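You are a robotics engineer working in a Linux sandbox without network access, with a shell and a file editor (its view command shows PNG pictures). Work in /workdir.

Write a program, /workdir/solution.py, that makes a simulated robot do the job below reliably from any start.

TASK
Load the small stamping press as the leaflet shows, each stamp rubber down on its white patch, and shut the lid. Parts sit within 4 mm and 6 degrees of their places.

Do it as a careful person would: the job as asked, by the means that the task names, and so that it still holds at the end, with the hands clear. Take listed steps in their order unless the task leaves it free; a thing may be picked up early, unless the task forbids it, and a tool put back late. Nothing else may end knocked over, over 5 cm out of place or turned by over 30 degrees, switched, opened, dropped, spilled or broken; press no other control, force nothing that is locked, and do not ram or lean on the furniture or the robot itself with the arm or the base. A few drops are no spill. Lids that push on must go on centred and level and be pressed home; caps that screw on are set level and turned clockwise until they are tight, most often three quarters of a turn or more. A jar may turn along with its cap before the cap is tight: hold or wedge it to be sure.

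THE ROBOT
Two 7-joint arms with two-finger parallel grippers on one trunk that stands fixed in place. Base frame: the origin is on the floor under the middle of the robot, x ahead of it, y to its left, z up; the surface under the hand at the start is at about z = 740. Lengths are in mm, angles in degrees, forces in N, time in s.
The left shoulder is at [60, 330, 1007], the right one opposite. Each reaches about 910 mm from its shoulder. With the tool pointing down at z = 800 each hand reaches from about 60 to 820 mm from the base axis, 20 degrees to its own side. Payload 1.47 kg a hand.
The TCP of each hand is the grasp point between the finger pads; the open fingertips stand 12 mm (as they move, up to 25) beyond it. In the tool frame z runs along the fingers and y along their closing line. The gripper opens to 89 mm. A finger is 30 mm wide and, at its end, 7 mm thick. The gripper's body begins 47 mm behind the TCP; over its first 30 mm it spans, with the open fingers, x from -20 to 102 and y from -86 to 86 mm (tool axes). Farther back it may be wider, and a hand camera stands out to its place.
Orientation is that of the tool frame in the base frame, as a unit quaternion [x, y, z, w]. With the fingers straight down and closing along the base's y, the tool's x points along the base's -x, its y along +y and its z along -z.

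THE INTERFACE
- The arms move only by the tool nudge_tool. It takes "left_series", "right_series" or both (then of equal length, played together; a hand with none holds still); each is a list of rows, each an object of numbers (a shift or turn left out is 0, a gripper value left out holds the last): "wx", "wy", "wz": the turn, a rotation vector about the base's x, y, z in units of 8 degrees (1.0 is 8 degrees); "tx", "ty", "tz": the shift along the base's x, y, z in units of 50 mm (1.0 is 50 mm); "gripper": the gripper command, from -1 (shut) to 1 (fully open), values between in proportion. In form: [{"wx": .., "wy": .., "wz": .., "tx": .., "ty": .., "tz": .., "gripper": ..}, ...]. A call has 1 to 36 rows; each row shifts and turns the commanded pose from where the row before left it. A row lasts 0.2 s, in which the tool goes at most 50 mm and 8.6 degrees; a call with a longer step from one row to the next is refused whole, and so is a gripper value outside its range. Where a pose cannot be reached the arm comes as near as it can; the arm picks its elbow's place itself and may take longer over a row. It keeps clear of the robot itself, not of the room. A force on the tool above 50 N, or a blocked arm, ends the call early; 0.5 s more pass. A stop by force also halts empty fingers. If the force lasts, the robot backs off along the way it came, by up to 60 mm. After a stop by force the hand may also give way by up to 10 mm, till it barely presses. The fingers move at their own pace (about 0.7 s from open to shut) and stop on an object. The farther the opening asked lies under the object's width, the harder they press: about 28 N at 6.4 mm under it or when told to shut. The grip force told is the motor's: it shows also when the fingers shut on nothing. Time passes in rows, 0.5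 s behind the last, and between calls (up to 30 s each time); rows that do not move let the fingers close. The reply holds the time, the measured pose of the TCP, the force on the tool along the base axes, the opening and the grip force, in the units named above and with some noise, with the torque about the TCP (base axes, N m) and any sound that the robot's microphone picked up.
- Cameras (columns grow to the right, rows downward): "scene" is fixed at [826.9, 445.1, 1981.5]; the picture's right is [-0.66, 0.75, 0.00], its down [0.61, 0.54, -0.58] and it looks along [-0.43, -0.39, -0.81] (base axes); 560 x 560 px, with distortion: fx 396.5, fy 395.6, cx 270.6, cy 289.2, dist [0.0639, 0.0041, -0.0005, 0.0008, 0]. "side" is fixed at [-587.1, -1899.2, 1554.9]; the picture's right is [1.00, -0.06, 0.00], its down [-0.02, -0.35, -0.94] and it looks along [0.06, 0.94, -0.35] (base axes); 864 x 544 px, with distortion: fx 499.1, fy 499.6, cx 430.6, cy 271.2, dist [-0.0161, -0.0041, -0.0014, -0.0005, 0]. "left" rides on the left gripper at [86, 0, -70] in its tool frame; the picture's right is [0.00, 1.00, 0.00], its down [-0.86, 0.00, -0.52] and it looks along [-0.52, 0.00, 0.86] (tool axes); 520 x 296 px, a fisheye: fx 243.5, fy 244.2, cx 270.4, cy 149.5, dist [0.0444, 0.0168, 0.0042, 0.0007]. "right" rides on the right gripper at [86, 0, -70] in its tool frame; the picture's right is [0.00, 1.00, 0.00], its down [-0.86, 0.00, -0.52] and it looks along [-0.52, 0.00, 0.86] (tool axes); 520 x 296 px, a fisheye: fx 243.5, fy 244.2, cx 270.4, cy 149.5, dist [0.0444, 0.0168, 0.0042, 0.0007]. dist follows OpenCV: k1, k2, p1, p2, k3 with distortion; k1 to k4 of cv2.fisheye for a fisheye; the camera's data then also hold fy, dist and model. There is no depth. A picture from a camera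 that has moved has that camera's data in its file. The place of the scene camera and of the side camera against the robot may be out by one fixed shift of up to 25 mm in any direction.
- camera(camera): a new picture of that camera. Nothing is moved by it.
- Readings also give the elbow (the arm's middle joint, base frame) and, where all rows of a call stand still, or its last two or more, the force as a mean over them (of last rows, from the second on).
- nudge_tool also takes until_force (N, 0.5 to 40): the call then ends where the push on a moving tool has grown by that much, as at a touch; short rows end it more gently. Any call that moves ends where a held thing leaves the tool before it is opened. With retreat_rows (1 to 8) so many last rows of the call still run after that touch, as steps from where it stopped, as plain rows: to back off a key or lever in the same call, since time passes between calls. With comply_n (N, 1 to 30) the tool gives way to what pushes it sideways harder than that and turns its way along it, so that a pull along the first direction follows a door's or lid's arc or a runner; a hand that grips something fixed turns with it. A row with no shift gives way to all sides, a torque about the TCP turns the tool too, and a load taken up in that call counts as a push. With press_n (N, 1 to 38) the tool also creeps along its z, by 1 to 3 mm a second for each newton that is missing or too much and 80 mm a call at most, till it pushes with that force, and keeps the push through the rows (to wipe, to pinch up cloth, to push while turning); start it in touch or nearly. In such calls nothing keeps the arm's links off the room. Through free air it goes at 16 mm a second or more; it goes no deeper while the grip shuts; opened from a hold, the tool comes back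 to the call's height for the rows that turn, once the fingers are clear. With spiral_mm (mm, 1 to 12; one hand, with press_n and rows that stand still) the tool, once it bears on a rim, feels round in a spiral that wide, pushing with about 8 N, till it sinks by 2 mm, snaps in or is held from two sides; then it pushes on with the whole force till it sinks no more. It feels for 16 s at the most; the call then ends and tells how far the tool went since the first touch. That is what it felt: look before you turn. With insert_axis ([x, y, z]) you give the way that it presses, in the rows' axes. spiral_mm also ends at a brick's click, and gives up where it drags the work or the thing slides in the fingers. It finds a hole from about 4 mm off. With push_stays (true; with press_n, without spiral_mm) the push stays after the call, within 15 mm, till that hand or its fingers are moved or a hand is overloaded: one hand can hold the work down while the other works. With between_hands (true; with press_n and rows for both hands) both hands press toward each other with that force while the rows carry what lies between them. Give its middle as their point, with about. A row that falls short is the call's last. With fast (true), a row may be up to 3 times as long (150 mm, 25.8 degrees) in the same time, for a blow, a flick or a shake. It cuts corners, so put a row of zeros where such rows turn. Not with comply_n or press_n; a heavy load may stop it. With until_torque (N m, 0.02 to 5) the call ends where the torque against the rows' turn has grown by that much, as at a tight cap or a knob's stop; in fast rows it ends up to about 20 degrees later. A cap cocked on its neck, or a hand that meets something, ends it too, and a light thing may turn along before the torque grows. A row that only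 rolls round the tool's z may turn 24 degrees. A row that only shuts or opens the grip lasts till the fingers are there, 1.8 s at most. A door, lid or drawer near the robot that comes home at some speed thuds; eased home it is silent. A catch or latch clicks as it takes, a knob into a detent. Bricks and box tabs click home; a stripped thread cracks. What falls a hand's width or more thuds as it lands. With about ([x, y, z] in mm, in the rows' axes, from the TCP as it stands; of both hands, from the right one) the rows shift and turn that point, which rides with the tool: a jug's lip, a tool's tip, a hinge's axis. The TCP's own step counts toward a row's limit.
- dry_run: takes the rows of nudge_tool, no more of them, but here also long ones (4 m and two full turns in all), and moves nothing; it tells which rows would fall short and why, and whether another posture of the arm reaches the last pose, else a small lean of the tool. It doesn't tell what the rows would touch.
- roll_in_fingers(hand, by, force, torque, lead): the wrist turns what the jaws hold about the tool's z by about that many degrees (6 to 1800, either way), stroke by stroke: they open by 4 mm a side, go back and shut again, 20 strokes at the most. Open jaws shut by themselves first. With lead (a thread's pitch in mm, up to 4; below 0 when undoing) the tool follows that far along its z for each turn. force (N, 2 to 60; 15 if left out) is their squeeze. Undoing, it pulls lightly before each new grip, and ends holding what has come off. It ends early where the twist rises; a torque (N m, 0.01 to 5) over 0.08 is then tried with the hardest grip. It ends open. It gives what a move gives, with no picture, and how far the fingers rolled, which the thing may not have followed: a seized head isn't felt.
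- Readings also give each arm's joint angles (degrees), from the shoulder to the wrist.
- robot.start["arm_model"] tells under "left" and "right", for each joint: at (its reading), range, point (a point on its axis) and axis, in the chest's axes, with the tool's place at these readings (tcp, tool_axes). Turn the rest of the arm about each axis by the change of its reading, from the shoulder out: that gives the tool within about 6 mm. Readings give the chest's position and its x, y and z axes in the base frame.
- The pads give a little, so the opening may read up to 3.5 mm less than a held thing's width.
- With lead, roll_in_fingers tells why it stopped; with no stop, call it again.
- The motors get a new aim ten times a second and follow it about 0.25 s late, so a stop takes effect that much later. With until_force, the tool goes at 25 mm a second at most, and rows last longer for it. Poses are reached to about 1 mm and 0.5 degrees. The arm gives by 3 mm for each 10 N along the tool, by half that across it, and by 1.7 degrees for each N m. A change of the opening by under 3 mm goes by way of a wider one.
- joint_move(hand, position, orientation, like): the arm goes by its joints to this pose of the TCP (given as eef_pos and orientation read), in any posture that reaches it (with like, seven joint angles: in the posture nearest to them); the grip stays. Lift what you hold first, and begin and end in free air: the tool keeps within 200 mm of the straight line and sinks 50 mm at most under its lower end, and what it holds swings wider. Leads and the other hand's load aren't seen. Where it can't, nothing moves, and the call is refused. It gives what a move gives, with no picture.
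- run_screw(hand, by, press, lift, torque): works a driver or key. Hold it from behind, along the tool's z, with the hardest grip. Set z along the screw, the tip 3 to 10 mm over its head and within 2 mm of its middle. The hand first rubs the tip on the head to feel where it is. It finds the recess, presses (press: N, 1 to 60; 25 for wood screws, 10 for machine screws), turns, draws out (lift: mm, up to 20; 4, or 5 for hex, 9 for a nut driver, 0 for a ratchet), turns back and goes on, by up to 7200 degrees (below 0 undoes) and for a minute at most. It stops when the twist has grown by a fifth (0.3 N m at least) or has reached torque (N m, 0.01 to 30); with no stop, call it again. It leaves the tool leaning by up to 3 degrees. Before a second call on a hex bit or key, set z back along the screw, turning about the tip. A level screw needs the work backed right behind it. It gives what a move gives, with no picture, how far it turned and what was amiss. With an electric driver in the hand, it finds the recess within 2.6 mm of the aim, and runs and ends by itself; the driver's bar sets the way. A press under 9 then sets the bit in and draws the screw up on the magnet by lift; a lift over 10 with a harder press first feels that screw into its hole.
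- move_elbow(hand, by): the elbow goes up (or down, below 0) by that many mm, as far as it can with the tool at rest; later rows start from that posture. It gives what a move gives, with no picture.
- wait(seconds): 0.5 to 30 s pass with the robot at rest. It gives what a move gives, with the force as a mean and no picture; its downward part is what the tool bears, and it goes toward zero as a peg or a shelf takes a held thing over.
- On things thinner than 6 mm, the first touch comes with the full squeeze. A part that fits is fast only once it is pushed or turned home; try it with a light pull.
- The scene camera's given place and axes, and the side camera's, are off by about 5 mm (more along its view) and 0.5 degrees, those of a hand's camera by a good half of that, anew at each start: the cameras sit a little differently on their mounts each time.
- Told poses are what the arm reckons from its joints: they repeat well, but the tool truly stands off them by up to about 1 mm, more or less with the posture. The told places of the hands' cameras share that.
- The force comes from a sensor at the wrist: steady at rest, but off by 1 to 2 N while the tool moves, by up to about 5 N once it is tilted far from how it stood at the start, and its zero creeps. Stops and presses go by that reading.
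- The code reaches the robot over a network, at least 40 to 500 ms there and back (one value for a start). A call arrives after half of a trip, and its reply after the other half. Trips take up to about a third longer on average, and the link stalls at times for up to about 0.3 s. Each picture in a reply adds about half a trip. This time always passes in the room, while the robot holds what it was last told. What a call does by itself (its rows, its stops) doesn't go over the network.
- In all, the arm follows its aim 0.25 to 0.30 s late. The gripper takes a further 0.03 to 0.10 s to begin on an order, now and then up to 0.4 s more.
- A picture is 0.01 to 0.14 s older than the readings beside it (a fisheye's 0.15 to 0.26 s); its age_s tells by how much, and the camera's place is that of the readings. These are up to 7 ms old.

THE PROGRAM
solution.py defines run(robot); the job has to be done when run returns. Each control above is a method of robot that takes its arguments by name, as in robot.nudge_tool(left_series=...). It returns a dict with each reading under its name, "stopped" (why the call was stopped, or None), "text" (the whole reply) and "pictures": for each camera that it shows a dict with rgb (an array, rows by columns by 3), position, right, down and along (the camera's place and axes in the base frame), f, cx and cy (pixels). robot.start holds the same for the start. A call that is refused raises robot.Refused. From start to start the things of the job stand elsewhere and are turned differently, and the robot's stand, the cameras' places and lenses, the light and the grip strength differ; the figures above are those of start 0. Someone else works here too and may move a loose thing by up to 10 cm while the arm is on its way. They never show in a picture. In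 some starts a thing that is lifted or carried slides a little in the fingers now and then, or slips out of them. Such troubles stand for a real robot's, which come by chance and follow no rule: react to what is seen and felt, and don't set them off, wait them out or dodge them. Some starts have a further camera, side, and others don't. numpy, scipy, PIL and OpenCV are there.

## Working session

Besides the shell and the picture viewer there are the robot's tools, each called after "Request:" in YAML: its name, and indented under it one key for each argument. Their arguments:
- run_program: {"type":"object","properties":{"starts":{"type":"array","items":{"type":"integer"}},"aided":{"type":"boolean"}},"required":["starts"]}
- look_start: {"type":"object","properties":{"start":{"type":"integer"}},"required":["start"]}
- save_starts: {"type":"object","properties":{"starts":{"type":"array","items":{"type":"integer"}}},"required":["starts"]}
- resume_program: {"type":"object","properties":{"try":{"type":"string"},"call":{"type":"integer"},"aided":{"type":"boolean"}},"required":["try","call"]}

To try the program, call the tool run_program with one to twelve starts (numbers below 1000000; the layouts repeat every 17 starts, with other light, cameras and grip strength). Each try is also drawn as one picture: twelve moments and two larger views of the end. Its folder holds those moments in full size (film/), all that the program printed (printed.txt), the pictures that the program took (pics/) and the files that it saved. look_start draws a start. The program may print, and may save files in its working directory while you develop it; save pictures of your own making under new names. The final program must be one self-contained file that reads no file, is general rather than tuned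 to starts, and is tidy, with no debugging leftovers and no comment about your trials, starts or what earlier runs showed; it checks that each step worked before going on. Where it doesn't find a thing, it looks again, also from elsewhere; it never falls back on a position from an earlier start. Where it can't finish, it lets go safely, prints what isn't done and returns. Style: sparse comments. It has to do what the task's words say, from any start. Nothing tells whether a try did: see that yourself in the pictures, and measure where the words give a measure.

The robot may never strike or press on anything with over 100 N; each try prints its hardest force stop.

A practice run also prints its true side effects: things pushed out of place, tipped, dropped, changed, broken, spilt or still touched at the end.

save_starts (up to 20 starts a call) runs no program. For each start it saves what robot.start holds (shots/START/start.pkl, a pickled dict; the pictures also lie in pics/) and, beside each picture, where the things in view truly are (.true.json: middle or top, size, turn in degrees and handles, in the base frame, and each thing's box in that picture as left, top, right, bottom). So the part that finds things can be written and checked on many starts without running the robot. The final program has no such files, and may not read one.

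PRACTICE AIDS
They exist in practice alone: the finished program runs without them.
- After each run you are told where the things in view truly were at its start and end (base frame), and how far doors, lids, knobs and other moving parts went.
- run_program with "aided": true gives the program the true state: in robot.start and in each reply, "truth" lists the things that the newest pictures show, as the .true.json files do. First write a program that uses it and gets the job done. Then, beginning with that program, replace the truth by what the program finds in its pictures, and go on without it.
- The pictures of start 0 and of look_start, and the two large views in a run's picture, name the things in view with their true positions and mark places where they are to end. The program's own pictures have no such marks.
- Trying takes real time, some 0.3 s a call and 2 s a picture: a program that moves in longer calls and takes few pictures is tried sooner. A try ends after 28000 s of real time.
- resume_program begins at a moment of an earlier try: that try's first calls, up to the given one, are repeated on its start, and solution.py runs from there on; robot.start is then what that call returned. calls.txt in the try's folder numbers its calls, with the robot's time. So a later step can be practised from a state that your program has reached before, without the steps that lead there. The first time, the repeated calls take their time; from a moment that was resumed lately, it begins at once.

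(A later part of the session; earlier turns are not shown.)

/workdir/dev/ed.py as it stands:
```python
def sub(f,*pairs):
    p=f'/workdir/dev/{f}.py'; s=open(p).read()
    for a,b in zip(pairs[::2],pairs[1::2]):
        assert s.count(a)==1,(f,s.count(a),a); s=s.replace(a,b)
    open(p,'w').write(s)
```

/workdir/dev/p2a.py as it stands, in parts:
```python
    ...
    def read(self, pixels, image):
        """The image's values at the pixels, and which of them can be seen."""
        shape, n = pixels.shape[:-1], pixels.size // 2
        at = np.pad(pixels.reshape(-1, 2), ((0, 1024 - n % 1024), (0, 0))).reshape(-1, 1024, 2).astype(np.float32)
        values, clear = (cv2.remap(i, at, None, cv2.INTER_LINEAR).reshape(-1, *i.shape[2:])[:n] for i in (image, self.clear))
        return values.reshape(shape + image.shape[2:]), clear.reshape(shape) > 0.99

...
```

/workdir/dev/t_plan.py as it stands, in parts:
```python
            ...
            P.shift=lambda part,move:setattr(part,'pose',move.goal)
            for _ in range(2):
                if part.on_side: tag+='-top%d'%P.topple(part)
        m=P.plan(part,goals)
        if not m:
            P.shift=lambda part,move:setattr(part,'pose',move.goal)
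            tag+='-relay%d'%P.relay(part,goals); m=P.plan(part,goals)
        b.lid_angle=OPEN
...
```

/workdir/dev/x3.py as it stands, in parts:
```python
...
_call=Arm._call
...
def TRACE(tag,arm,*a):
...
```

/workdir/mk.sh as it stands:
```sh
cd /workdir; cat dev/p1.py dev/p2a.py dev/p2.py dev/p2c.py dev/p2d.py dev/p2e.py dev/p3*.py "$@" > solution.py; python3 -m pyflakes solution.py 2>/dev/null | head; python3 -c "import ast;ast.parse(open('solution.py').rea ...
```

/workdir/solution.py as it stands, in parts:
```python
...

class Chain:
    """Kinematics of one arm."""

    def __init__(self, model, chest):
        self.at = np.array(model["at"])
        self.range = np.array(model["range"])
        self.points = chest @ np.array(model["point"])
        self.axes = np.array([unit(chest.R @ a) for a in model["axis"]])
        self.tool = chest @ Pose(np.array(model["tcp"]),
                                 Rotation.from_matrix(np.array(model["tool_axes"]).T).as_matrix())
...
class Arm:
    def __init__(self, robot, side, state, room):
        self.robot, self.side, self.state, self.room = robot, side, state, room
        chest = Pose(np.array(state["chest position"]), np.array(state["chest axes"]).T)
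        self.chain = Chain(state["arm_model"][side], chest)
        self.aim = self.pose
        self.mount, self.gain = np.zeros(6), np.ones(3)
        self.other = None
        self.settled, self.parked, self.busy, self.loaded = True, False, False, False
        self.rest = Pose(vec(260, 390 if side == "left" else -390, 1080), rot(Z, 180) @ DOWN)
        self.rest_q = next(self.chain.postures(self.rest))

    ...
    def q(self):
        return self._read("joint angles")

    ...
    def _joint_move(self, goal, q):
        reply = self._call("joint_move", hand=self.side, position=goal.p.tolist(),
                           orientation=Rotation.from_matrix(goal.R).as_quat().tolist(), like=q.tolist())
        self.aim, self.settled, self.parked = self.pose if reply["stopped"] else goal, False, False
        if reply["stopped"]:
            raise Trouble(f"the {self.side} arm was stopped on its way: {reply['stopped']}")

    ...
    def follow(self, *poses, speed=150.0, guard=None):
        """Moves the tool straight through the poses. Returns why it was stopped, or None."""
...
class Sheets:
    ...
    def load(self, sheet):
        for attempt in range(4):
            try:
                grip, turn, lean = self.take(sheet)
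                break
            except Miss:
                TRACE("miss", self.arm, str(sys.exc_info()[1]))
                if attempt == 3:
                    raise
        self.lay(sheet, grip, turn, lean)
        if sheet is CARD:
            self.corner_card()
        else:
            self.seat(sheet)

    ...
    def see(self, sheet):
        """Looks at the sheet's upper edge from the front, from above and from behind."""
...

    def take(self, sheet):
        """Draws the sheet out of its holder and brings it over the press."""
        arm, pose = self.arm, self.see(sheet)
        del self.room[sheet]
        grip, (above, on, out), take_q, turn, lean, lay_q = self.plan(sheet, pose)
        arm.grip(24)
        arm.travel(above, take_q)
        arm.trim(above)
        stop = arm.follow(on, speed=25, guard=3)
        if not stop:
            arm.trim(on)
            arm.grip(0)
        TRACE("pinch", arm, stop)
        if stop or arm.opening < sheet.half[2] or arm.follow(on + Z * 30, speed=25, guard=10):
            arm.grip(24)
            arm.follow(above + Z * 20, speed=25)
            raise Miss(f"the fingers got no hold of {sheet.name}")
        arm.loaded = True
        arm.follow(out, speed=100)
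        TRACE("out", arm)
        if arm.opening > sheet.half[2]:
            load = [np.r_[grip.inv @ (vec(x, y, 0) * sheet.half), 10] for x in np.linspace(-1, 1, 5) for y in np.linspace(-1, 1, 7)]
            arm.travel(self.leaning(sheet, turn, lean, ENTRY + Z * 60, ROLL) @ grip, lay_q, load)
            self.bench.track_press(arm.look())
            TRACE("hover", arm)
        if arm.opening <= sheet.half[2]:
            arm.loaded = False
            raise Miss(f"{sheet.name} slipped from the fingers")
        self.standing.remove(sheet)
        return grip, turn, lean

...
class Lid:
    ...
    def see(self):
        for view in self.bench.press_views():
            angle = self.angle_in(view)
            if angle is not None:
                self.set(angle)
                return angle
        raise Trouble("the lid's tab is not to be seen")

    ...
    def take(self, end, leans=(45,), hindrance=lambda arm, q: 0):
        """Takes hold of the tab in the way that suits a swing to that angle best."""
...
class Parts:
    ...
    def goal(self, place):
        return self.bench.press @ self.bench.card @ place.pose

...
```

```bash
cd /workdir; cat dev/p3c.py
```

```text
# ---------------------------------------------------------------- the magnets and stamps

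class Parts:
    def __init__(self, bench, lid):
        self.bench, self.lid = bench, lid
        self.known, self.placed, self.mistaken, self.last_seen = [], bench.placed, [], {}
        for view in bench.overview:
            if view.arm is bench.left:
                self.spot(view, view.onto(view.centre, TABLE), 320)
        pointed = [part for part in self.known if part.kind in (HEART, BUTTERFLY)]
        if pointed:
            self.last_seen = dict.fromkeys(KINDS, max(pointed, key=lambda p: p.score).pose)
        for part in self.known:
            part.pose = self.as_before(part.kind, part.pose)
        TRACE("known", bench.left, [(p.kind.name[2:7], round(p.score, 2), *p.pose.p[:2].round().tolist()) for p in self.known])

    # what lies where

    def as_before(self, kind, pose):
        """Of the poses that look the same, the one that keeps a stamp's top side."""
        return kind.like(pose, self.last_seen.get(kind, pose))

    def loose(self, kind=None):
        return [part for part in self.known if part not in self.placed.values() and kind in (None, part.kind)]

    def goal(self, place):
        return self.bench.press @ self.bench.card @ place.pose

    def aside(self, place):
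        """A magnet comes down this far beside its place, so as not to land on the card, and then slides up to it."""
        return self.bench.press.R @ np.abs(place.pose.R[:, 1]) * 3 * (place.kind is MAGNET)

    def in_well(self, point):
        return (np.abs(self.bench.press.inv @ point)[:2] < FRAME).all()

    def from_lid(self, points):
        return np.min([Column(box.corners()).beside(points) for box in self.bench.lid_boxes(OPEN)], 0)

    def covered(self, part, margin=2.0):
        on_lid = part.pose.p[2] > RIM + 2
        return not on_lid and self.from_lid(part.corners()).min() < margin

    def columns(self, without=None):
        """What the fingers have to keep clear of."""
        boxes = [Box(self.bench.press @ Pose.flat(*(side * (FRAME + WELL) / 2), RIM - 8), (*np.where(side, 8, FRAME), 8))
                 for side in np.r_[np.eye(2), -np.eye(2)]]
        boxes += [self.bench.room["tray"], *(self.bench.lid_boxes(OPEN) if self.bench.lid_angle == OPEN else ())]
        return [Column(thing.corners()) for thing in boxes + self.known if thing and thing is not without]

    def look_alike(self, kind, points):
        """Whether the points meet the leaflet's pictures, the napkins or the lid's teal tab."""
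        tab = self.bench.lid_boxes(self.bench.lid_angle)[1] if kind is MAGNET else None
        return any(box.distance(points).min() < 2 for box in (self.bench.room["leaflet"], self.bench.room["tray"], tab) if box)

    def spot(self, view, near, radius):
        """Notes the missing parts that the view shows."""
        near = np.r_[near[:2], TABLE + 8]
        for kind in dict.fromkeys(place.kind for place in PLACES if place not in self.placed):
            for score, pose in kind.spot(view, near, radius, 1.75)[:10]:
                if self.look_alike(kind, np.linspace(pose.p + 4 * Z, view.camera().p, 150)):
                    continue
                if any(k is kind and np.linalg.norm(pose.p - p) < 12 for k, p in self.mistaken):
                    continue
                rivals = [part for part in self.known if part.pose.gap(pose)[0] < 16]
                if all(score > part.score for part in rivals):
                    self.known = [part for part in self.known if part not in rivals] + [Part(kind, self.as_before(kind, pose), score)]
        for kind in KINDS:
            for part in sorted(self.loose(kind), key=lambda p: -p.score)[6 if kind is MAGNET else 2:]:
                self.known.remove(part)

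    def look_around(self, point, turn=180):
        view = self.bench.look_over(point, turn, 260)
        if view is not None:
            self.spot(view, point, 230)
            TRACE("around", view.arm, point[:2], [(p.kind.name[2:7], round(p.score, 2), *p.pose.p[:2].round().tolist()) for p in self.loose() if p.score < 1])

    def close_views(self, part, turn):
        """Two pictures from either side of the part."""
        point, options = part.pose.p, []
        for rank, arm in enumerate(self.bench.arms_for(point)):
            for lean, flip in itertools.product((0, 20, 35), (0, 180)):
                if not options or min(option[0] for option in options) > 2 * rank + lean / 20:
                    R = outward(arm, point, lean) @ rot(Z, part.pose.yaw + turn + flip) @ DOWN
                    tools = [Pose(point + R @ vec(-22, side, -75), R) for side in (-45, 45)]
                    plan = arm.plan(tools, 89)
                    if plan:
                        options.append((plan[0] + 2 * rank + lean / 20, arm, plan[1], tools))
        if not options:
            return None
        _, arm, q, tools = min(options, key=lambda option: option[0])
        arm.travel(tools[0], q)
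        first = arm.look()
        arm.follow(tools[1])
        return [first, arm.look()]

    def inspect(self, part):
        """Measures the part and its neighbours from close by; forgets what is not there."""
        for turn in (0, 50, -70):
            views, tray = self.close_views(part, turn), self.bench.room["tray"]
            if views and self.in_well(part.pose.p):
                self.bench.track_press(views[1])
            if views and tray and tray.distance(part.pose.p) < 50:
                self.bench.room["tray"] = fit_tray(views, [tray.pose])
            found = views and locate(views, part.kind, part.pose, 30)
            TRACE("inspect", views and views[0].arm, part.kind.name, found and (found[0].p, round(found[0].yaw), found[0].R[2], round(found[1], 2)))
            if found:
                break
        if not found or self.look_alike(part.kind, found[0].p) or any(
                other.pose.gap(found[0])[0] < 6 for other in self.placed.values() if other is not part):
            self.known.remove(part)
            return False
        part.blocked = part.blocked if part.pose.gap(found[0])[0] < 5 else ()
        part.pose, part.score = levelled(found[0]), 1.0
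        for other in self.loose():
            if other is not part and other.score < 1 and other.pose.gap(part.pose)[0] < 65:
                found = locate(views, other.kind, other.pose, 15)
                if found and found[0].gap(part.pose)[0] > 6:
                    other.pose, other.score = levelled(found[0]), 1.0
                elif other.score < 0.7:
                    self.known.remove(other)
        return True

    def find(self, kind):
        """A loose part of that kind, freshly measured."""
        rounds = [self.bench.press.p] + [vec(x, y, 0) for x, y in ((620, 220), (580, 430), (420, 280), (720, 60), (430, 20))]
        spots, self.mistaken = [*rounds, "lid", vec(740, 380, 0), vec(560, -220, 0), "again", *rounds], []
        for step in range(40):
            if self.loose(kind):
                part = min(self.loose(kind), key=lambda p: (p.score < 0.65, self.covered(p, 20), not self.in_well(p.pose.p), -p.score))
                likely = part.score > 0.65
                if self.inspect(part):
                    return part
                self.mistaken.append((kind, part.pose.p))
                if likely:
                    self.look_around(part.pose.p)
            elif not spots:
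                break
            elif not isinstance(spot := spots.pop(0), str):
                self.look_around(spot, 180 if step % 2 else 110)
            elif spot == "lid":
                self.uncover()
            else:
                self.mistaken = []
        raise Trouble(f"{kind.name} is not to be found")

    @cached_property
    def bare(self):
        points = plane((530, 150), (250, 350), 5, TABLE)
        return points[np.any([plain(view, points) for view in self.bench.overview], 0)]

    def clearings(self, near):
        """Free spots of the bench, the nearest first."""
        room = [Column(box.corners()) for box in self.bench.room.values() if box] + self.columns()
        spots = self.bare[np.min([column.beside(self.bare) for column in room] + [self.from_lid(self.bare) - 10], 0) > 50]
        spots = spots[np.argsort(np.linalg.norm((spots - near)[:, :2], axis=1))]
        for _ in range(14):
            if len(spots):
                yield spots[0]
                spots = spots[np.linalg.norm(spots - spots[0], axis=1) > 70]

    # moving one part

    def plan(self, part, goals, grips=None):
        """The handiest way to bring the part to one of the goals, or None. The fingers swing wide as they let go."""
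        columns, options, best = self.columns(part), [], (np.inf, None)
        if part.pose.p[2] > RIM + 2:
            columns = [column for column in columns if column.top > part.pose.p[2]]
        for grip in grips or part.grips():
            fingers, take = finger_points(grip.width + 5), part.pose @ grip.tool
            spare = min([9] + [column.distance(take @ fingers) for column in columns])
            risk = 15 * part.risk(take @ fingers)
            for goal in goals if spare > -0.5 else ():
                gap, swing = (min([9] + [column.distance(goal @ grip.tool @ points) for column in columns])
                              for points in (fingers, finger_points(grip.width + 14)))
                if gap > 0:
                    cost = (grip.cost + risk + max(0, 5 - spare) / 2 + max(0, 2 - gap) + max(0, 1 - swing)
                            + abs(part.pose.gap(goal)[1]) / 360)
                    options.append((cost, grip, goal, grip.width + 5 + np.clip(2 * spare - 3, 0, 0 if part.blocked else 4)))
        for cost, grip, goal, opening in sorted(options, key=lambda option: option[0]):
            if cost > best[0] - 0.3:
                break
            take, put, height = part.pose @ grip.tool, goal @ grip.tool, self.carry_height(part.pose.p, goal.p)
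            for rank, arm in enumerate(self.bench.arms_for(part.pose.p)):
                plan = arm.plan([take + Z * 40, take, *carried(take, put, grip, height), put, put + Z * 45], opening)
                if plan and cost + plan[0] + rank < best[0]:
                    best = cost + plan[0] + rank, Move(arm, plan[1], grip, goal, opening, height)
        return best[1]

    def carry_height(self, start, end):
        """As low as the way allows."""
        tall = [box for box in self.bench.room.values() if box and box.top > LID_TOP + 6]
        for height in (max(783, start[2] + 15), 835):
            way = np.linspace(np.r_[start[:2], height], np.r_[end[:2], height], 30)
            if all(d.min() >= min(42, d[0] - 2, d[-1] - 2) for d in (box.distance(way) for box in tall)):
                return height
        return 900

    @staticmethod
    def refit(view, part):
        """The part's pose in one picture, or None if it is not about where it was."""
        pose, share = fit_marks([view], part.pose, part.kind.marks, (4, 4, 0, 0, 0, 4), (5, 3, 2))
        TRACE("refit", view.arm, part.kind.name, share, *part.pose.gap(pose))
        return pose if share > 0.5 else None

    def pick(self, part, move):
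        """Returns the tool's pose at the grip."""
        arm, grip, take = move.arm, move.grip, part.pose @ move.grip.tool
        arm.grip(move.opening)
        arm.travel(take + Z * 40, move.q)
        view = arm.look()
        with_press = self.in_well(part.pose.p) and self.bench.track_press(view)
        pose = self.refit(view, part)
        part.doubted = not part.doubted and (pose is None or part.pose.gap(pose)[0] > 3.5)
        if part.doubted:
            raise Miss(f"{part.kind.name} is no longer there")
        if with_press and pose:
            take = pose @ grip.tool
        arm.follow(take + Z * 20, speed=60)
        arm.trim(take + Z * 20)
        if arm.follow(take + Z * 9, speed=12, guard=2) or arm.touch(-Z * 18, speed=5) is not None:
            floor = arm.pose.p[2] + part.kind.tip_gap - take.p[2]
        else:
            floor = 0.0
        TRACE("down", arm, floor, grip.width, move.opening, grip.cost)
        if floor < 4.5:
            take += Z * min(max(floor, -1.5), floor / 2 + 1)
            arm.follow(take, speed=15)
            if -4.5 < arm.grip(0) - grip.width < 2.5:
                arm.loaded = True
                TRACE("held", arm)
                return take
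            arm.grip(move.opening)
        part.blocked += (take @ finger_points(move.opening),)
        arm.follow(arm.aim + Z * 45, speed=60)
        raise Miss(f"the fingers got no hold of {part.kind.name}")

    def hold_check(self, part, move, stop):
        arm = move.arm
        if stop or arm.opening < move.grip.width - 5:
            TRACE("lost", arm, stop)
            part.pose = Pose.flat(*(arm.pose @ move.grip.tool.inv).p[:2], TABLE + 8, (arm.pose @ move.grip.tool.inv).yaw)
            self.last_seen[part.kind], arm.loaded = part.pose, arm.opening >= move.grip.width - 5
            arm.let_go()
            raise Miss(f"{part.kind.name} slipped from the fingers")

    def set_down(self, part, move, put, unsure, aside=0.0):
        """Lets the part go where it touches down. Returns False, still holding it, if it touches much too early."""
        arm = move.arm
        if arm.follow(put + aside + Z * unsure, speed=15, guard=2) and arm.opening > move.grip.width - 5:
            return False
        for force in (1.5, 2.5, 3.5):
            arm.touch(Z * (put.p[2] - 5 - arm.aim.p[2]), speed=3, force=force)
            if arm.pose.p[2] < put.p[2] + 1.2:
                break
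        TRACE("landed", arm, arm.force)
        if np.any(aside):
            arm.follow(arm.aim + (put.p - arm.aim.p) * (1, 1, 0), speed=3, guard=2)
        TRACE("put", arm, arm.pose.p - put.p, arm.force)
        self.hold_check(part, move, None)
        part.pose, part.blocked = Pose(arm.pose.p, put.R) @ move.grip.tool.inv, ()
        self.last_seen[part.kind] = part.pose
        arm.grip(arm.opening + 5)
        arm.loaded = False
        arm.follow(arm.aim + Z * 12, speed=20)
        arm.follow(arm.aim + Z * 38, speed=100)
        return True

    def shift(self, part, move, aside=0.0):
        """Within the well, one picture places both the part and the press, so that its errors cancel."""
        arm, grip, in_press = move.arm, move.grip, self.in_well(move.goal.p)
        relative, brought = self.bench.press.inv @ move.goal, not self.in_well(part.pose.p)
        take, put = self.pick(part, move), move.goal @ grip.tool
        lifted, hover = carried(take, put, grip, move.height)
        self.hold_check(part, move, arm.follow(take + Z * 8, speed=20, guard=15) or arm.follow(lifted, hover, speed=120))
        free = True
        if in_press:
            if brought:
                free = self.bench.track_press(arm.look()) and move.goal.gap(self.bench.press @ relative)[0] < 15
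            TRACE("hover", arm, free)
            put = self.bench.press @ relative @ grip.tool
        if free:
            self.hold_check(part, move, arm.follow(put + aside + Z * 20, speed=40))
            arm.trim(put + aside + Z * 20)
            if self.set_down(part, move, put, 6 if in_press else 14, aside):
                part.pose.p[2] = move.goal.p[2] if in_press else part.pose.p[2]
                return
        self.hold_check(part, move, arm.follow(hover, lifted, speed=120))
        if not self.set_down(part, move, take, 6):
            arm.let_go()
        self.bench.see_press()
        raise Miss(f"the place for {part.kind.name} was not free")

    # moving parts out of awkward places

    def set_aside(self, part, near, suits=lambda moved: True):
        for spot in self.clearings(near):
            lying = rot(Z, part.pose.yaw) @ rot(X, 90 * np.sign(part.pose.R[2, 1]) * part.on_side)
            goals = [Pose(spot + Z * (6 if part.on_side else 4), rot(Z, turn) @ lying) for turn in (0, 90, -90)]
            move = self.plan(part, goals, part.grips(by_the_end=True))
            if move and suits(move.goal):
                self.shift(part, move)
                return True
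        return False

    def topple(self, part):
        """Tips a magnet that lies on its side so far that it falls flat when let go."""
        side = np.sign(part.pose.R[2, 1])
        for spot in self.clearings(part.pose.p):
            goals = [Pose(spot + Z * 7.5, rot(Z, yaw) @ rot(X, side * 35)) for yaw in range(0, 360, 45)]
            move = not part.blocked and self.plan(part, goals, [part.grip(90 + 90 * side, 0, -10)])
            if move:
                self.shift(part, move)
                part.pose = Pose.flat(*part.pose.p[:2], part.pose.p[2] - 3.5, part.pose.yaw)
                return True
        return self.set_aside(part, vec(480, 250, 0))

    def uncover(self):
        """Moves away what lies under the open lid."""
        hidden = [part.pose.p for part in self.loose() if self.covered(part, 30)]
        point = np.mean(hidden or [self.bench.lid_boxes(OPEN)[1].pose.p], 0)
        with suppress(Miss), self.lid.raised(point):
            self.mistaken = []
            self.look_around(point)
            self.look_around(self.bench.lid_frame(OPEN) @ (0.75 * TAB), 150)
            for _ in range(10):
                hidden = [part for part in self.loose() if self.covered(part, 30)]
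                if not hidden:
                    break
                part = max(hidden, key=lambda p: (-len(p.blocked), p.score))
                with suppress(Miss):
                    if self.inspect(part) and self.covered(part, 30) and not self.set_aside(part, part.pose.p):
                        self.known.remove(part)
                        self.mistaken.append((part.kind, part.pose.p))

    # the places

    def sits(self, part, place, within):
        """Measured both from the card and from the press."""
        card, goal = self.bench.press @ self.bench.card, self.goal(place)
        distance, turn = np.abs([true.gap(part.kind.like(part.pose, true))
                                 for true in (card @ place.pose, self.bench.press @ CORNERED @ place.pose)]).max(0)
        overlap = -Box(card + Z * CARD_TOP, (*CARD.half[:2], 20)).distance(part.corners()).min() if part.kind is MAGNET else 0
        TRACE("sits", None, part.kind.name, distance, turn, part.pose.p[2] - goal.p[2], overlap)
        return (distance < within and turn < 1.5 * within and overlap < 1.8
                and not part.tilted and abs(part.pose.p[2] - goal.p[2]) < 3)

    def check(self, view, part, place, within):
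        pose = self.refit(view, part)
        part.pose = pose or part.pose
        return (pose and self.sits(part, place, within)) or (self.inspect(part) and self.sits(part, place, within))

    def fill(self, place):
        for attempt in range(12):
            try:
                part = self.find(place.kind)
                goals = [self.goal(place) @ Pose.flat(0, 0, 0, turn) for turn in ((0, 180) if place.kind is MAGNET else (0,))]
                move = not (self.covered(part) or part.on_side or part.tilted or part.blocked) and self.plan(part, goals)
                if move:
                    self.shift(part, move, self.aside(place))
                    view = move.arm.look()
                    self.bench.track_press(view)
                    if self.check(view, part, place, min(2.7 + 0.15 * attempt, 3.3)):
                        self.placed[place] = part
                        return
                elif not self.covered(part) and (self.topple(part) if part.on_side else self.relay(part, goals)):
                    continue
                elif self.covered(part, 30):
                    self.uncover()
                else:
                    raise Trouble(f"{place.kind.name} cannot be brought to its place")
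            except Miss:
                TRACE("miss", None, str(sys.exc_info()[1]))
                continue
        raise Trouble(f"{place.kind.name} does not stay in its place")

    def relay(self, part, goals):
        """Puts the part where it can be gripped anew, perhaps by the other hand."""
        def suits(pose):
            known, self.known = self.known, [other for other in self.known if other is not part]
            move, self.known = self.plan(Part(part.kind, pose), goals), known
            return move is not None

        return self.set_aside(part, vec(460, (part.pose.p[1] + goals[0].p[1]) / 2, 0), suits)

    def load(self, places):
        for within in (3.0, 3.2, 3.4, 3.7):
            for place in places:
                if place not in self.placed:
                    self.fill(place)
            view = self.bench.see_press()
            for place, part in list(self.placed.items()):
                if not self.check(view, part, place, within):
                    del self.placed[place]
            if len(self.placed) == len(places):
                return
        raise Trouble("the parts do not stay in their places")


def run(robot):
    bench = Bench(robot)
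    lid, steps = Lid(bench), ["opening the lid", "foam pad", "grid sheet", "card", "magnets", "stamps", "shutting the lid"]
    TRACE("start", bench)
    try:
        bench.survey()
        sheets = Sheets(bench)
        lid.turn_to(OPEN)
        steps.pop(0)
        for sheet in (PAD, GRID, CARD):
            sheets.load(sheet)
            steps.pop(0)
        parts = Parts(bench, lid)
        parts.load(PLACES[:4])
        sheets.corner_card(2.2)
        steps.pop(0)
        parts.load(PLACES)
        steps.pop(0)
        lid.turn_to(0.0)
        print("The press is loaded and shut.")
    except (Trouble, robot.Refused) as trouble:
        print(f"Not done: {', '.join(steps)} ({trouble}).")
    for arm in (bench.left, bench.right):
        with suppress(Trouble, robot.Refused):
            arm.let_go()
```

```bash
cd /workdir; ls runs | wc -l; grep -H "slipped\|STOP" runs/0[2-9]*/trace.txt | cut -c1-170 | tail -50; tail -12 runs/036_start95/calls.txt | cut -c1-250
```

```text
94
runs/022_start41/trace.txt:916 STOP nudge_tool stopped in row 15 (left hand): the held thing left the tool; the commanded pose is now the measured one
runs/022_start41/trace.txt:920 miss the star stamp slipped from the fingers 
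runs/022_start41/trace.txt:1147 miss the leaf stamp slipped from the fingers 
runs/022_start44/trace.txt:798 STOP nudge_tool stopped in row 1 (right hand): the held thing left the tool; the commanded pose is now the measured one
runs/022_start48/trace.txt:184 STOP nudge_tool stopped in row 1 (right hand): the held thing left the tool; the commanded pose is now the measured one
runs/022_start48/trace.txt:184 miss the grid sheet slipped from the fingers  r o0.0
runs/022_start48/trace.txt:487 STOP nudge_tool stopped in row 17 (left hand): the held thing left the tool; the commanded pose is now the measured one
runs/022_start48/trace.txt:490 miss a magnet slipped from the fingers 
runs/022_start48/trace.txt:1069 STOP joint_move stopped (left hand): the held thing left the tool; the commanded pose is now the measured one
runs/028_start39/trace.txt:1083 STOP nudge_tool stopped in row 13 (left hand): the held thing left the tool; the commanded pose is now the measured one
runs/028_start39/trace.txt:1086 miss the heart stamp slipped from the fingers 
runs/028_start47/trace.txt:640 STOP nudge_tool stopped in row 3 (right hand): the held thing left the tool; the commanded pose is now the measured one
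runs/028_start47/trace.txt:644 miss a magnet slipped from the fingers 
runs/032_start53/trace.txt:1365 miss a magnet slipped from the fingers 
runs/032_start55/trace.txt:1334 miss a magnet slipped from the fingers 
runs/032_start60/trace.txt:657 STOP nudge_tool stopped in row 8 (left hand): the held thing left the tool; the commanded pose is now the measured one
runs/032_start60/trace.txt:660 miss the greeting stamp slipped from the fingers 
runs/034_start73/trace.txt:1015 miss the butterfly stamp slipped from the fingers 
runs/034_start81/trace.txt:486 STOP nudge_tool stopped in row 1 (left hand): the held thing left the tool; the commanded pose is now the measured one
runs/034_start81/trace.txt:496 miss a magnet slipped from the fingers 
runs/035_start83/trace.txt:777 STOP nudge_tool stopped in row 8 (left hand): the held thing left the tool; the commanded pose is now the measured one
runs/035_start83/trace.txt:780 miss the butterfly stamp slipped from the fingers 
runs/035_start85/trace.txt:622 STOP nudge_tool stopped in row 10 (left hand): the held thing left the tool; the commanded pose is now the measured one
runs/035_start85/trace.txt:625 miss a magnet slipped from the fingers 
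runs/036_start95/trace.txt:182 miss the grid sheet slipped from the fingers  r o0.0
runs/036_start95/trace.txt:183 STOP joint_move stopped (right hand): the held thing left the tool; the commanded pose is now the measured one
runs/036_start96/trace.txt:783 STOP nudge_tool stopped in row 18 (left hand): the held thing left the tool; the commanded pose is now the measured one
runs/036_start96/trace.txt:786 miss the butterfly stamp slipped from the fingers 
runs/036_start98/trace.txt:1072 STOP nudge_tool stopped in row 17 (left hand): the held thing left the tool; the commanded pose is now the measured one
runs/036_start98/trace.txt:1076 miss the leaf stamp slipped from the fingers 
105 171.1 s nudge_tool
106 171.8 s nudge_tool
107 172.6 s nudge_tool
108 175.2 s nudge_tool
109 175.9 s nudge_tool
110 176.7 s nudge_tool
111 177.5 s nudge_tool
112 178.5 s nudge_tool
113 180.4 s nudge_tool
114 182.2 s nudge_tool
115 183.3 s joint_move
116 183.4 s camera
```

```bash
cd /workdir; grep -n -B3 -A3 "STOP" runs/022_start48/trace.txt runs/022_start44/trace.txt runs/034_start81/trace.txt | cut -c1-200; cat dev/r0.py
```

```text
runs/022_start48/trace.txt-12-150 track False 1.0 0.29 -0.00  r o50.4
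runs/022_start48/trace.txt-13-160 feel [0. 0.] -0.44  r o0.0
runs/022_start48/trace.txt-14-181 pinch None  r o1.6
runs/022_start48/trace.txt:15:184 STOP nudge_tool stopped in row 1 (right hand): the held thing left the tool; the commanded pose is now the measured one
runs/022_start48/trace.txt-16-184 out stopped in row 1 (right hand): the held thing left  r o0.0 |magnet hand[ -0.9  -0.6 102.9] y-90 t91
runs/022_start48/trace.txt-17-184 miss the grid sheet slipped from the fingers  r o0.0
runs/022_start48/trace.txt-18-207 pinch None  r o1.6
--
runs/022_start48/trace.txt-65-470 refit a magnet 1.0 0.26 0.18  l o21.2
runs/022_start48/trace.txt-66-479 down 1.4 12 21 0.00  l o21.2
runs/022_start48/trace.txt-67-481 held  l o12.0
runs/022_start48/trace.txt:68:487 STOP nudge_tool stopped in row 17 (left hand): the held thing left the tool; the commanded pose is now the measured one
runs/022_start48/trace.txt-69-487 lost stopped in row 17 (left hand): the held thing left  l o0.0 |teal m [ 43.2  55.2 756. ] y-176 t90
runs/022_start48/trace.txt-70-490 miss a magnet slipped from the fingers 
runs/022_start48/trace.txt-71-495 inspect a magnet [453.  -34.4 756. ] 111 [-0.  1.  0.] 1.0  l o0.0
--
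runs/022_start48/trace.txt-156-1052 inspect a magnet None 
runs/022_start48/trace.txt-157-1052 inspect a magnet None 
runs/022_start48/trace.txt-158-1067 inspect a magnet None  l o22.4
runs/022_start48/trace.txt:159:1069 STOP joint_move stopped (left hand): the held thing left the tool; the commanded pose is now the measured one
runs/022_start48/trace.txt-160-END fo1.4 gr1.1 li0.6 te0.6 te1.9 te1.2 te91.1 st325.6/y20 bu418.1/y179 da504.3/y-16 gr303.8/y164 le396.5/y-36/t0 he397.2/y164 lid[]
--
runs/022_start44/trace.txt-83-777 inspect a magnet None  l o17.3
runs/022_start44/trace.txt-84-789 inspect a magnet None  l o16.7
runs/022_start44/trace.txt-85-796 NOTE wait heard: thud
runs/022_start44/trace.txt:86:798 STOP nudge_tool stopped in row 1 (right hand): the held thing left the tool; the commanded pose is now the measured one
runs/022_start44/trace.txt-87-800 inspect a magnet None  l o17.3
runs/022_start44/trace.txt-88-815 inspect a magnet None  l o16.7
runs/022_start44/trace.txt-89-824 inspect a magnet None  l o17.3
--
runs/034_start81/trace.txt-62-474 held  l o12.0
runs/034_start81/trace.txt-63-482 track False 0.99 0.51 -0.00  l o12.0
runs/034_start81/trace.txt-64-482 hover True  l o12.0 |teal m hand[ 1.1 -0.  25.3] y-0 t0
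runs/034_start81/trace.txt:65:486 STOP nudge_tool stopped in row 1 (left hand): the held thing left the tool; the commanded pose is now the measured one
runs/034_start81/trace.txt-66-491 landed [-0.4 -0.1  0.5]  l o0.0
runs/034_start81/trace.txt-67-493 put [ 0.4 -0.6  3.5] [ 0.  -0.4  0.1]  l o0.0 |teal m hand[ 0.3  2.6 28.2] y0 t0
runs/034_start81/trace.txt-68-493 lost None  l o0.0
def resumed(robot,d):
    st=pickle.load(open('/workdir/shots/0/start.pkl','rb')); st.update(robot.start); st.pop('pictures',None); robot.start=st
    b=Bench(robot); B[0]=b; log=[e for e in pickle.load(open(f'/workdir/runs/{d}/log.pkl','rb'))['log'] if e['t']<=st['t']+.1]
    V=[]
    for e in log:
        a=getattr(b,e['side']); a.mount,a.gain=e['extra']; v=View(e['pic'],a,Pose(*e['tool']),e['opening']); V.append(v)
    b.overview=V[2:7]; b.room.update(wall=find_wall(V[:2]),leaflet=find_leaflet(V[:7]),bin=find_bin(V[:7]))
    b.set_press(Pose(*log[-1]['press'])); b.card=log[-1]['card'] and Pose(*log[-1]['card'])
    return b
```

```bash
cd /workdir; cat > /tmp/e.py <<'EOF'
exec(open('dev/ed.py').read())
sub('p1',
'''        reply = self._call("joint_move", hand=self.side, position=goal.p.tolist(),
                           orientation=Rotation.from_matrix(goal.R).as_quat().tolist(), like=q.tolist())
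''','''        for _ in range(2):
            reply = self._call("joint_move", hand=self.side, position=goal.p.tolist(),
                               orientation=Rotation.from_matrix(goal.R).as_quat().tolist(), like=q.tolist())
            if not emptied(reply):
                break
''',
'''                self.aim = self.pose
                return reply["stopped"]
''','''                self.aim = self.pose
                if emptied(reply) and not self.loaded and len(poses) == 1:
                    return self.follow(*poses, speed=speed, guard=guard)
                return reply["stopped"]
''',
'''class Chain:
''','''def emptied(reply):
    """Whether the call was stopped because something left the fingers, which may be told a call late."""
    return "left the tool" in (reply["stopped"] or "")


class Chain:
''')
sub('p3',
'''            try:
                grip, turn, lean = self.take(sheet)
                break
            except Miss:
''','''            pose = self.see(sheet)
            box = self.room.pop(sheet)
            try:
                grip, turn, lean = self.take(sheet, pose)
                break
            except Miss:
                self.room[sheet] = box
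''',
'''    def take(self, sheet):
''','''    def take(self, sheet, pose):
''',
'''        arm, pose = self.arm, self.see(sheet)
        del self.room[sheet]
''','''        arm = self.arm
''',
'''        arm.loaded = True
        arm.follow(out, speed=100)
        TRACE("out", arm)
        if arm.opening > sheet.half[2]:
''','''        arm.follow(out, speed=100)
        arm.loaded = arm.opening > sheet.half[2]
        TRACE("out", arm)
        if arm.loaded:
''')
EOF
python3 /tmp/e.py; sh mk.sh dev/x3.py; sed -n 428,440p solution.py; cat dev/p2a.py dev/p2.py
```

```text
        self.dist = np.array(picture["dist"], float)

    def camera(self, mount=None):
        mount = self.arm.mount if mount is None else mount
        return self.told @ Pose(mount[:3], rot(mount[3:], 1))

    def project(self, points, mount=None):
        q = self.camera(mount).inv @ points
        r = np.hypot(q[..., 0], q[..., 1]) + 1e-9
        t = np.minimum(np.arctan2(r, q[..., 2]), 1.5)
        return q[..., :2] * (t * np.polyval(np.r_[self.dist[::-1], 1], t * t) / r)[..., None] * self.focal + self.centre

    def ray(self, pixels):

    def ray(self, pixels):
        flat = (np.asarray(pixels, float) - self.centre) / self.focal
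        t = r = np.linalg.norm(flat, axis=-1, keepdims=True) + 1e-9
        for _ in range(8):
            t = r / np.polyval(np.r_[self.dist[::-1], 1], t * t)
        return np.concatenate([flat / r * np.sin(t), np.cos(t)], -1) @ self.camera().R.T

    def onto(self, pixels, height):
        rays, eye = self.ray(pixels), self.camera().p
        return eye + rays * (height - eye[2]) / np.minimum(rays[..., 2:], -1e-3)

    @cached_property
    def clear(self):
        """1 where the picture is not hidden by the hand's own fingers."""
        mask = np.ones(self.rgb.shape[:2], np.uint8)
        inner, tip = self.opening / 2 - 0.5, tip_reach(self.opening) + 1
        for sign in (-1, 1):
            for width, near, far in ((9, tip - 14, tip), (16, tip - 44, tip - 11), (22, tip - 75, tip - 44)):
                grid = np.mgrid[-16:16:3j, inner:inner + width:3j, near:far:4j].reshape(3, -1).T * (1, sign, 1)
                cv2.fillConvexPoly(mask, cv2.convexHull(np.int32(self.project(self.tool @ grid))), 0)
        return cv2.erode(mask, np.ones((3, 3)), borderValue=0).astype(np.float32)

    @cached_property
    def logs(self):
        """Logarithms of the colours, without the camera's cast."""
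        return np.log(cv2.GaussianBlur(self.rgb, (0, 0), 0.6) * self.arm.gain + 12).astype(np.float32)

    @cached_property
    def hue(self):
        """Red over green and blue over green."""
        return self.logs[..., ::2] - self.logs[..., 1:2]

    def read(self, pixels, image):
        """The image's values at the pixels, and which of them can be seen."""
        shape, n = pixels.shape[:-1], pixels.size // 2
        at = np.pad(pixels.reshape(-1, 2), ((0, 1024 - n % 1024), (0, 0))).reshape(-1, 1024, 2).astype(np.float32)
        values, clear = (cv2.remap(i, at, None, cv2.INTER_LINEAR).reshape(-1, *i.shape[2:])[:n] for i in (image, self.clear))
        return values.reshape(shape + image.shape[2:]), clear.reshape(shape) > 0.99

    def sample(self, points, image):
        return self.read(self.project(points), image)


def ramp(value, low, high):
    return np.clip((value - low) / (high - low), 0, 1).astype(np.float32)


def wooden(view):
    return (np.abs(view.hue - (0.18, -0.29)) < (0.1, 0.14)).all(-1).astype(np.float32)


def grey(view):
    return ramp(np.linalg.norm(view.hue - (0.01, -0.04), axis=-1), 0.2, 0.12)


def teal(view):
    return ramp(view.hue[..., 1] - 0.35 * view.hue[..., 0], 0.03, 0.2) * ramp(view.hue[..., 0], -0.1, -0.3)


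def red(view):
    return ramp(view.hue[..., 0], 0.3, 0.6) * ramp(view.hue[..., 1], -0.4, -0.25)


def lilac(view):
    return ramp(view.hue.min(-1), 0.0, 0.1)


def plane(middle, half, step, height):
    """A level grid of points; x runs along the columns and y along the rows."""
    xs, ys = (middle[i] + np.arange(-half[i], half[i] + step / 2, step) for i in (0, 1))
    return np.stack(np.broadcast_arrays(xs, ys[:, None], float(height)), -1)


def blobs(mask):
    labels = ndimage.label(mask)[0]
    return [np.argwhere(labels[box] == i + 1) + (box[0].start, box[1].start)
            for i, box in enumerate(ndimage.find_objects(labels))]


def measure_cast(view):
    """Channel gains that give the table its usual colour."""
    colours, seen = view.sample(plane((520, 0), (280, 550), 8, TABLE), view.rgb)
    r, g, b = colours[seen].T
    wood = np.median(colours[seen][(r > 1.06 * g) & (g > 1.15 * b) & (g > 40)], axis=0)
    return vec(1.21, 1, 0.725) * wood[1] / wood


def nudged(pose, change):
    return pose @ Pose(change[:3], rot(change[3:6], 1))


def line(a, b, outward, spacing):
    """Points along an edge, each with the edge's direction and the way out of the body."""
    a, b = np.asarray(a, float), np.asarray(b, float)
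    n = max(3, int(np.linalg.norm(b - a) / spacing))
    points = a + np.outer((np.arange(n) + 1) / (n + 1), b - a)
    return np.stack(np.broadcast_arrays(points, unit(b - a), unit(outward)), 1)


def outline(half, eye, spacing, middle=(0, 0, 0), without=None):
    """Edges around those faces of a box that the eye sees, less the face whose normal is `without`."""
    half, eye = np.asarray(half, float), eye - middle
    faces = [s * axis for axis in (X, Y, Z) for s in (-1, 1)]
    shown = [eye @ f > np.abs(f) @ half and not np.array_equal(f, without) for f in faces]
    edges = [np.zeros((0, 3, 3))]
    for (f, f_shown), (g, g_shown) in itertools.permutations(zip(faces, shown), 2):
        if f_shown and not g_shown and f @ g == 0:
            centre, run = middle + (f + g) * half, np.cross(f, g) * half
            edges.append(line(centre - run, centre + run, g, spacing))
    return np.concatenate(edges)


def find_edges(view, pose, edges, image, reach, least):
    """Looks across each edge for the step in the image: a fall on the way out, or any change of a colour image.
    Returns the edge points that have one, the pixels found and the picture's normals there."""
    at = view.project(pose @ edges[:, 0])
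    along, out = (view.project(pose @ (edges[:, 0] + 0.5 * edges[:, i])) - at for i in (1, 2))
    along /= np.linalg.norm(along, axis=1, keepdims=True) + 1e-9
    normal = along[:, ::-1] * (1, -1)
    normal *= np.where((normal * out).sum(1) < 0, -1, 1)[:, None]
    offsets = np.arange(-reach - 1.5, reach + 1.6, 0.5)
    pixels = (at[:, None, None] + offsets[:, None, None] * normal[:, None, None]
              + np.arange(-1.5, 2)[:, None] * along[:, None, None])
    values, seen = view.read(pixels, image)
    profile = values.mean(2)
    step = profile[:, :-4] - profile[:, 4:]
    step, offsets = np.linalg.norm(step, axis=2) if step.ndim == 3 else step, offsets[2:-2]
    peak = (step[:, 1:-1] >= step[:, :-2]) & (step[:, 1:-1] > step[:, 2:])
    liking = np.where(peak, step[:, 1:-1], 0) * np.exp(-0.7 * (offsets[1:-1] / reach) ** 2)
    rows, k = np.arange(len(at)), liking.argmax(1) + 1
    before, top, after = (step[rows, k + i] for i in (-1, 0, 1))
    offset = offsets[k] + 0.25 * (before - after) / np.minimum(before - 2 * top + after, -1e-6)
    visible = seen.all((1, 2))
    good = visible & (top > least) & (liking.max(1) > 0)
    return edges[good, 0], (at + offset[:, None] * normal)[good], normal[good], visible.sum()


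def fit_marks(views, pose, marks, freedom, reaches, calibrate=False):
    """Moves the pose until the marks found in the views meet their points. `marks(view, pose, reach)` gives
    results as of find_edges. Returns the pose and the share of the visible marks that agree with it."""
    arm, start, change = views[0].arm, pose, np.zeros(6)
    spread = np.r_[np.maximum(freedom, 1e-3), [2, 2, 3.5, 0.3, 0.3, 0.3] if calibrate else []]
    for reach in reaches:
        found = [(view, *result) for view in views for result in marks(view, pose, reach)]

        def misses(x):
            moved, mount = nudged(start, x), x[6:] if calibrate else None
            return np.concatenate([((view.project(moved @ points, mount) - pixels) * normals).sum(1)
                                   for view, points, pixels, normals, _ in found])

        def residuals(scaled):
            miss = misses(scaled * spread) / max(0.5, reach / 4)
            return np.r_[np.sign(miss) * np.sqrt(np.log1p(miss ** 2)), scaled]

        x = np.r_[change, arm.mount if calibrate else []]
        x = least_squares(residuals, x / spread, max_nfev=12).x * spread
        change, pose = x[:6], nudged(start, x)
        if calibrate:
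            arm.mount = x[6:]
    return pose, (np.abs(misses(x)) < 1.2).sum() / max(12, sum(f[-1] for f in found))


# ---------------------------------------------------------------- finding the press

FRAME, WELL, RIM, FLOOR = vec(91, 115), vec(75, 99), 758.0, 744.0
DOT = vec(-83, -107, RIM)


def spot_dot(view, pose, reach):
    patch = pose @ plane(DOT, (7 + reach, 7 + reach), 0.5, RIM)
    weight, seen = view.sample(patch, red(view))
    if not seen.all() or not 25 < weight.sum() / 4 < 160:
        return np.zeros((0, 3)), np.zeros((0, 2)), np.zeros((0, 2)), 0
    middle = view.project((patch * weight[..., None]).sum((0, 1)) / weight.sum())
    return np.tile(DOT, (12, 1)), np.tile(middle, (12, 1)), np.tile(np.eye(2), (6, 1)), 12


def press_marks(view, pose, reach):
    eye = pose.inv @ view.camera().p
    outer = outline((*FRAME, 8.5), eye, 8, Z * (RIM - 8.5))
    outer = outer[outer[:, 0, 0] < FRAME[0] - 1]
    if reach > 4:
        return [find_edges(view, pose, outer, grey(view), reach, 0.3), spot_dot(view, pose, reach)]
    inner, well = [np.zeros((0, 3, 3))], np.r_[WELL, 0]
    for side in (X, -X, Y, -Y):
        if (side * well - eye) @ side > 0.25 * (eye[2] - RIM):
            middle, run = side * well + Z * RIM, np.cross(Z, side) * well
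            inner.append(line(middle - run, middle + run, -side, 8))
    return [find_edges(view, pose, outer, view.rgb, reach, 14), spot_dot(view, pose, reach),
            find_edges(view, pose, np.concatenate(inner), view.rgb.mean(2), reach, 6)]


def find_press(views):
    """Tries a dark frame in every direction around each red dot."""
    rim, around = (np.concatenate([line((*a, RIM), (*b, RIM), Z, 12)[:, 0] for a, b in zip(c, np.roll(c, 1, 0))])
                   for c in ((FRAME + margin) * [(1, 1), (1, -1), (-1, -1), (-1, 1)] for margin in (-7, 14)))
    turns = np.array([rot(Z, yaw) for yaw in range(0, 360, 2)])
    greys, best = [grey(view) * (view.logs.mean(2) < np.percentile(view.logs, 70)) for view in views], (0.5, None)
    for view in views:
        for blob in blobs(red(view) * view.clear > 0.3):
            dot = view.onto(blob.mean(0)[::-1], RIM)
            if not 3 <= len(blob) < 400 or not 150 < dot[0] < 1000 or abs(dot[1]) > 700:
                continue
            shares = []
            for ring in (rim, around):
                points = dot + (ring - DOT) @ turns.transpose(0, 2, 1)
                values, seen = np.array([v.sample(points, g) for v, g in zip(views, greys)]).swapaxes(0, 1)
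                shares.append((values * seen).sum((0, 2)) / np.maximum(seen.sum((0, 2)), 0.7 * len(ring)))
            score = shares[0] - shares[1]
            if score.max() > best[0]:
                R = turns[score.argmax()]
                best = score.max(), Pose(dot - R @ DOT, R)
    return best[1]


# ---------------------------------------------------------------- finding the sheets in their holder

SLOT = 746.0


@dataclass(frozen=True)
class Sheet:
    """Its frame lies as the press's will: z is the face that ends up, and x points up while it stands in the holder."""
    name: str
    half: tuple
    slot: float
    rest: float
    face: callable
    back: callable


def black(view):
    return ramp(view.logs.mean(2) - np.percentile(view.logs, 70), -0.7, -1.0)


def lit_grey(view):
    return grey(view) * (1 - black(view))


PAD = Sheet("the foam pad", (74, 98, 2), -40, FLOOR, black, black)
GRID = Sheet("the grid sheet", (74, 98, 1), 0, FLOOR + 4, lit_grey, black)
CARD = Sheet("the card", (57, 81, 0.5), 40, FLOOR + 5.5, lilac, grey)


def upper_edges(views, near, height, length):
    """Straight edges of that length that the views agree on at that height, as poses with z across the edge."""
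    step, half, found = 2.0, 150, []
    maps = [np.dstack(view.sample(plane(near, (half * step,) * 2, step, height), view.logs)).astype(np.float32)
            for view in views]
    for yaw in range(-51, 52, 3):
        steps, seen = [], []
        for image in (cv2.warpAffine(m, cv2.getRotationMatrix2D((half, half), yaw, 1), m.shape[:2]) for m in maps):
            change = np.linalg.norm(cv2.Sobel(cv2.blur(image[..., :3], (5, 1)), -1, 0, 1), axis=2)
            steps.append(cv2.dilate(np.tanh(change), np.ones((3, 1))))
            seen.append(cv2.erode(image[..., 3], np.ones((5, 5))) > 0.99)
        agreed = np.where(np.sum(seen, 0) >= 2, np.where(seen, steps, 1).min(0), 0.5).astype(np.float32)
        kernel = np.r_[np.full(12, -0.5 / 24), np.full(int(length / step), step / length), np.full(12, -0.5 / 24)]
        score = cv2.GaussianBlur(cv2.filter2D(agreed, -1, kernel[None]), (0, 0), 1)
        for row, column in np.argwhere((score > 0.35) & (score == cv2.dilate(score, np.ones((11, 41))))):
            R = rot(Z, yaw)
            middle = np.r_[near[:2], height] + R @ vec(column - half, row - half, 0) * step
            found.append((score[row, column], Pose(middle, R @ np.c_[Z, X, Y])))
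    return sorted(found, key=lambda f: -f[0])[:60]


def find_sheet(views, sheet, near):
    """Needs views of both its sides."""
    half = np.array(sheet.half, float)
    strip = plane((half[0] - 18, 0), (8, half[1] - 10), 4, 0)
    looks = [(view, sheet.face(view), sheet.back(view)) for view in views]

    def likeness(pose):
        shares = {1: [0], -1: [0]}
        for view, face, back in looks:
            sight = unit(view.camera().p - pose @ (X * half[0])) @ pose.R[:, 2]
            values, seen = view.sample(pose @ strip, face if sight > 0 else back)
            if abs(sight) > 0.12 and seen.mean() > 0.4:
                shares[np.sign(sight)].append(values[seen].mean())
        return min(1.0, 2.5 * max(shares[1]), 2.5 * max(shares[-1])) * (max(shares[1]) + max(shares[-1]) + 2) / 4

    def marks(view, pose, reach):
        edges = outline(half, pose.inv @ view.camera().p, 5)
        return [find_edges(view, pose, edges[edges[:, 0, 0] > half[0] - 55], view.rgb, reach, 10)]

    poses = [(score, edge @ Pose(-X * half[0], rot(X, flip)))
             for score, edge in upper_edges(views, near, SLOT + 2 * half[0], 2 * half[1]) for flip in (0, 180)]
    score, pose = max(((score * likeness(pose), pose) for score, pose in poses), key=lambda f: f[0], default=(0, None))
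    if score < 0.3:
        return None
    pose, share = fit_marks(views, pose, marks, (1, 10, 10, 4, 0.5, 0.5), (8, 4, 2, 2))
    return pose if share > 0.55 else None
```

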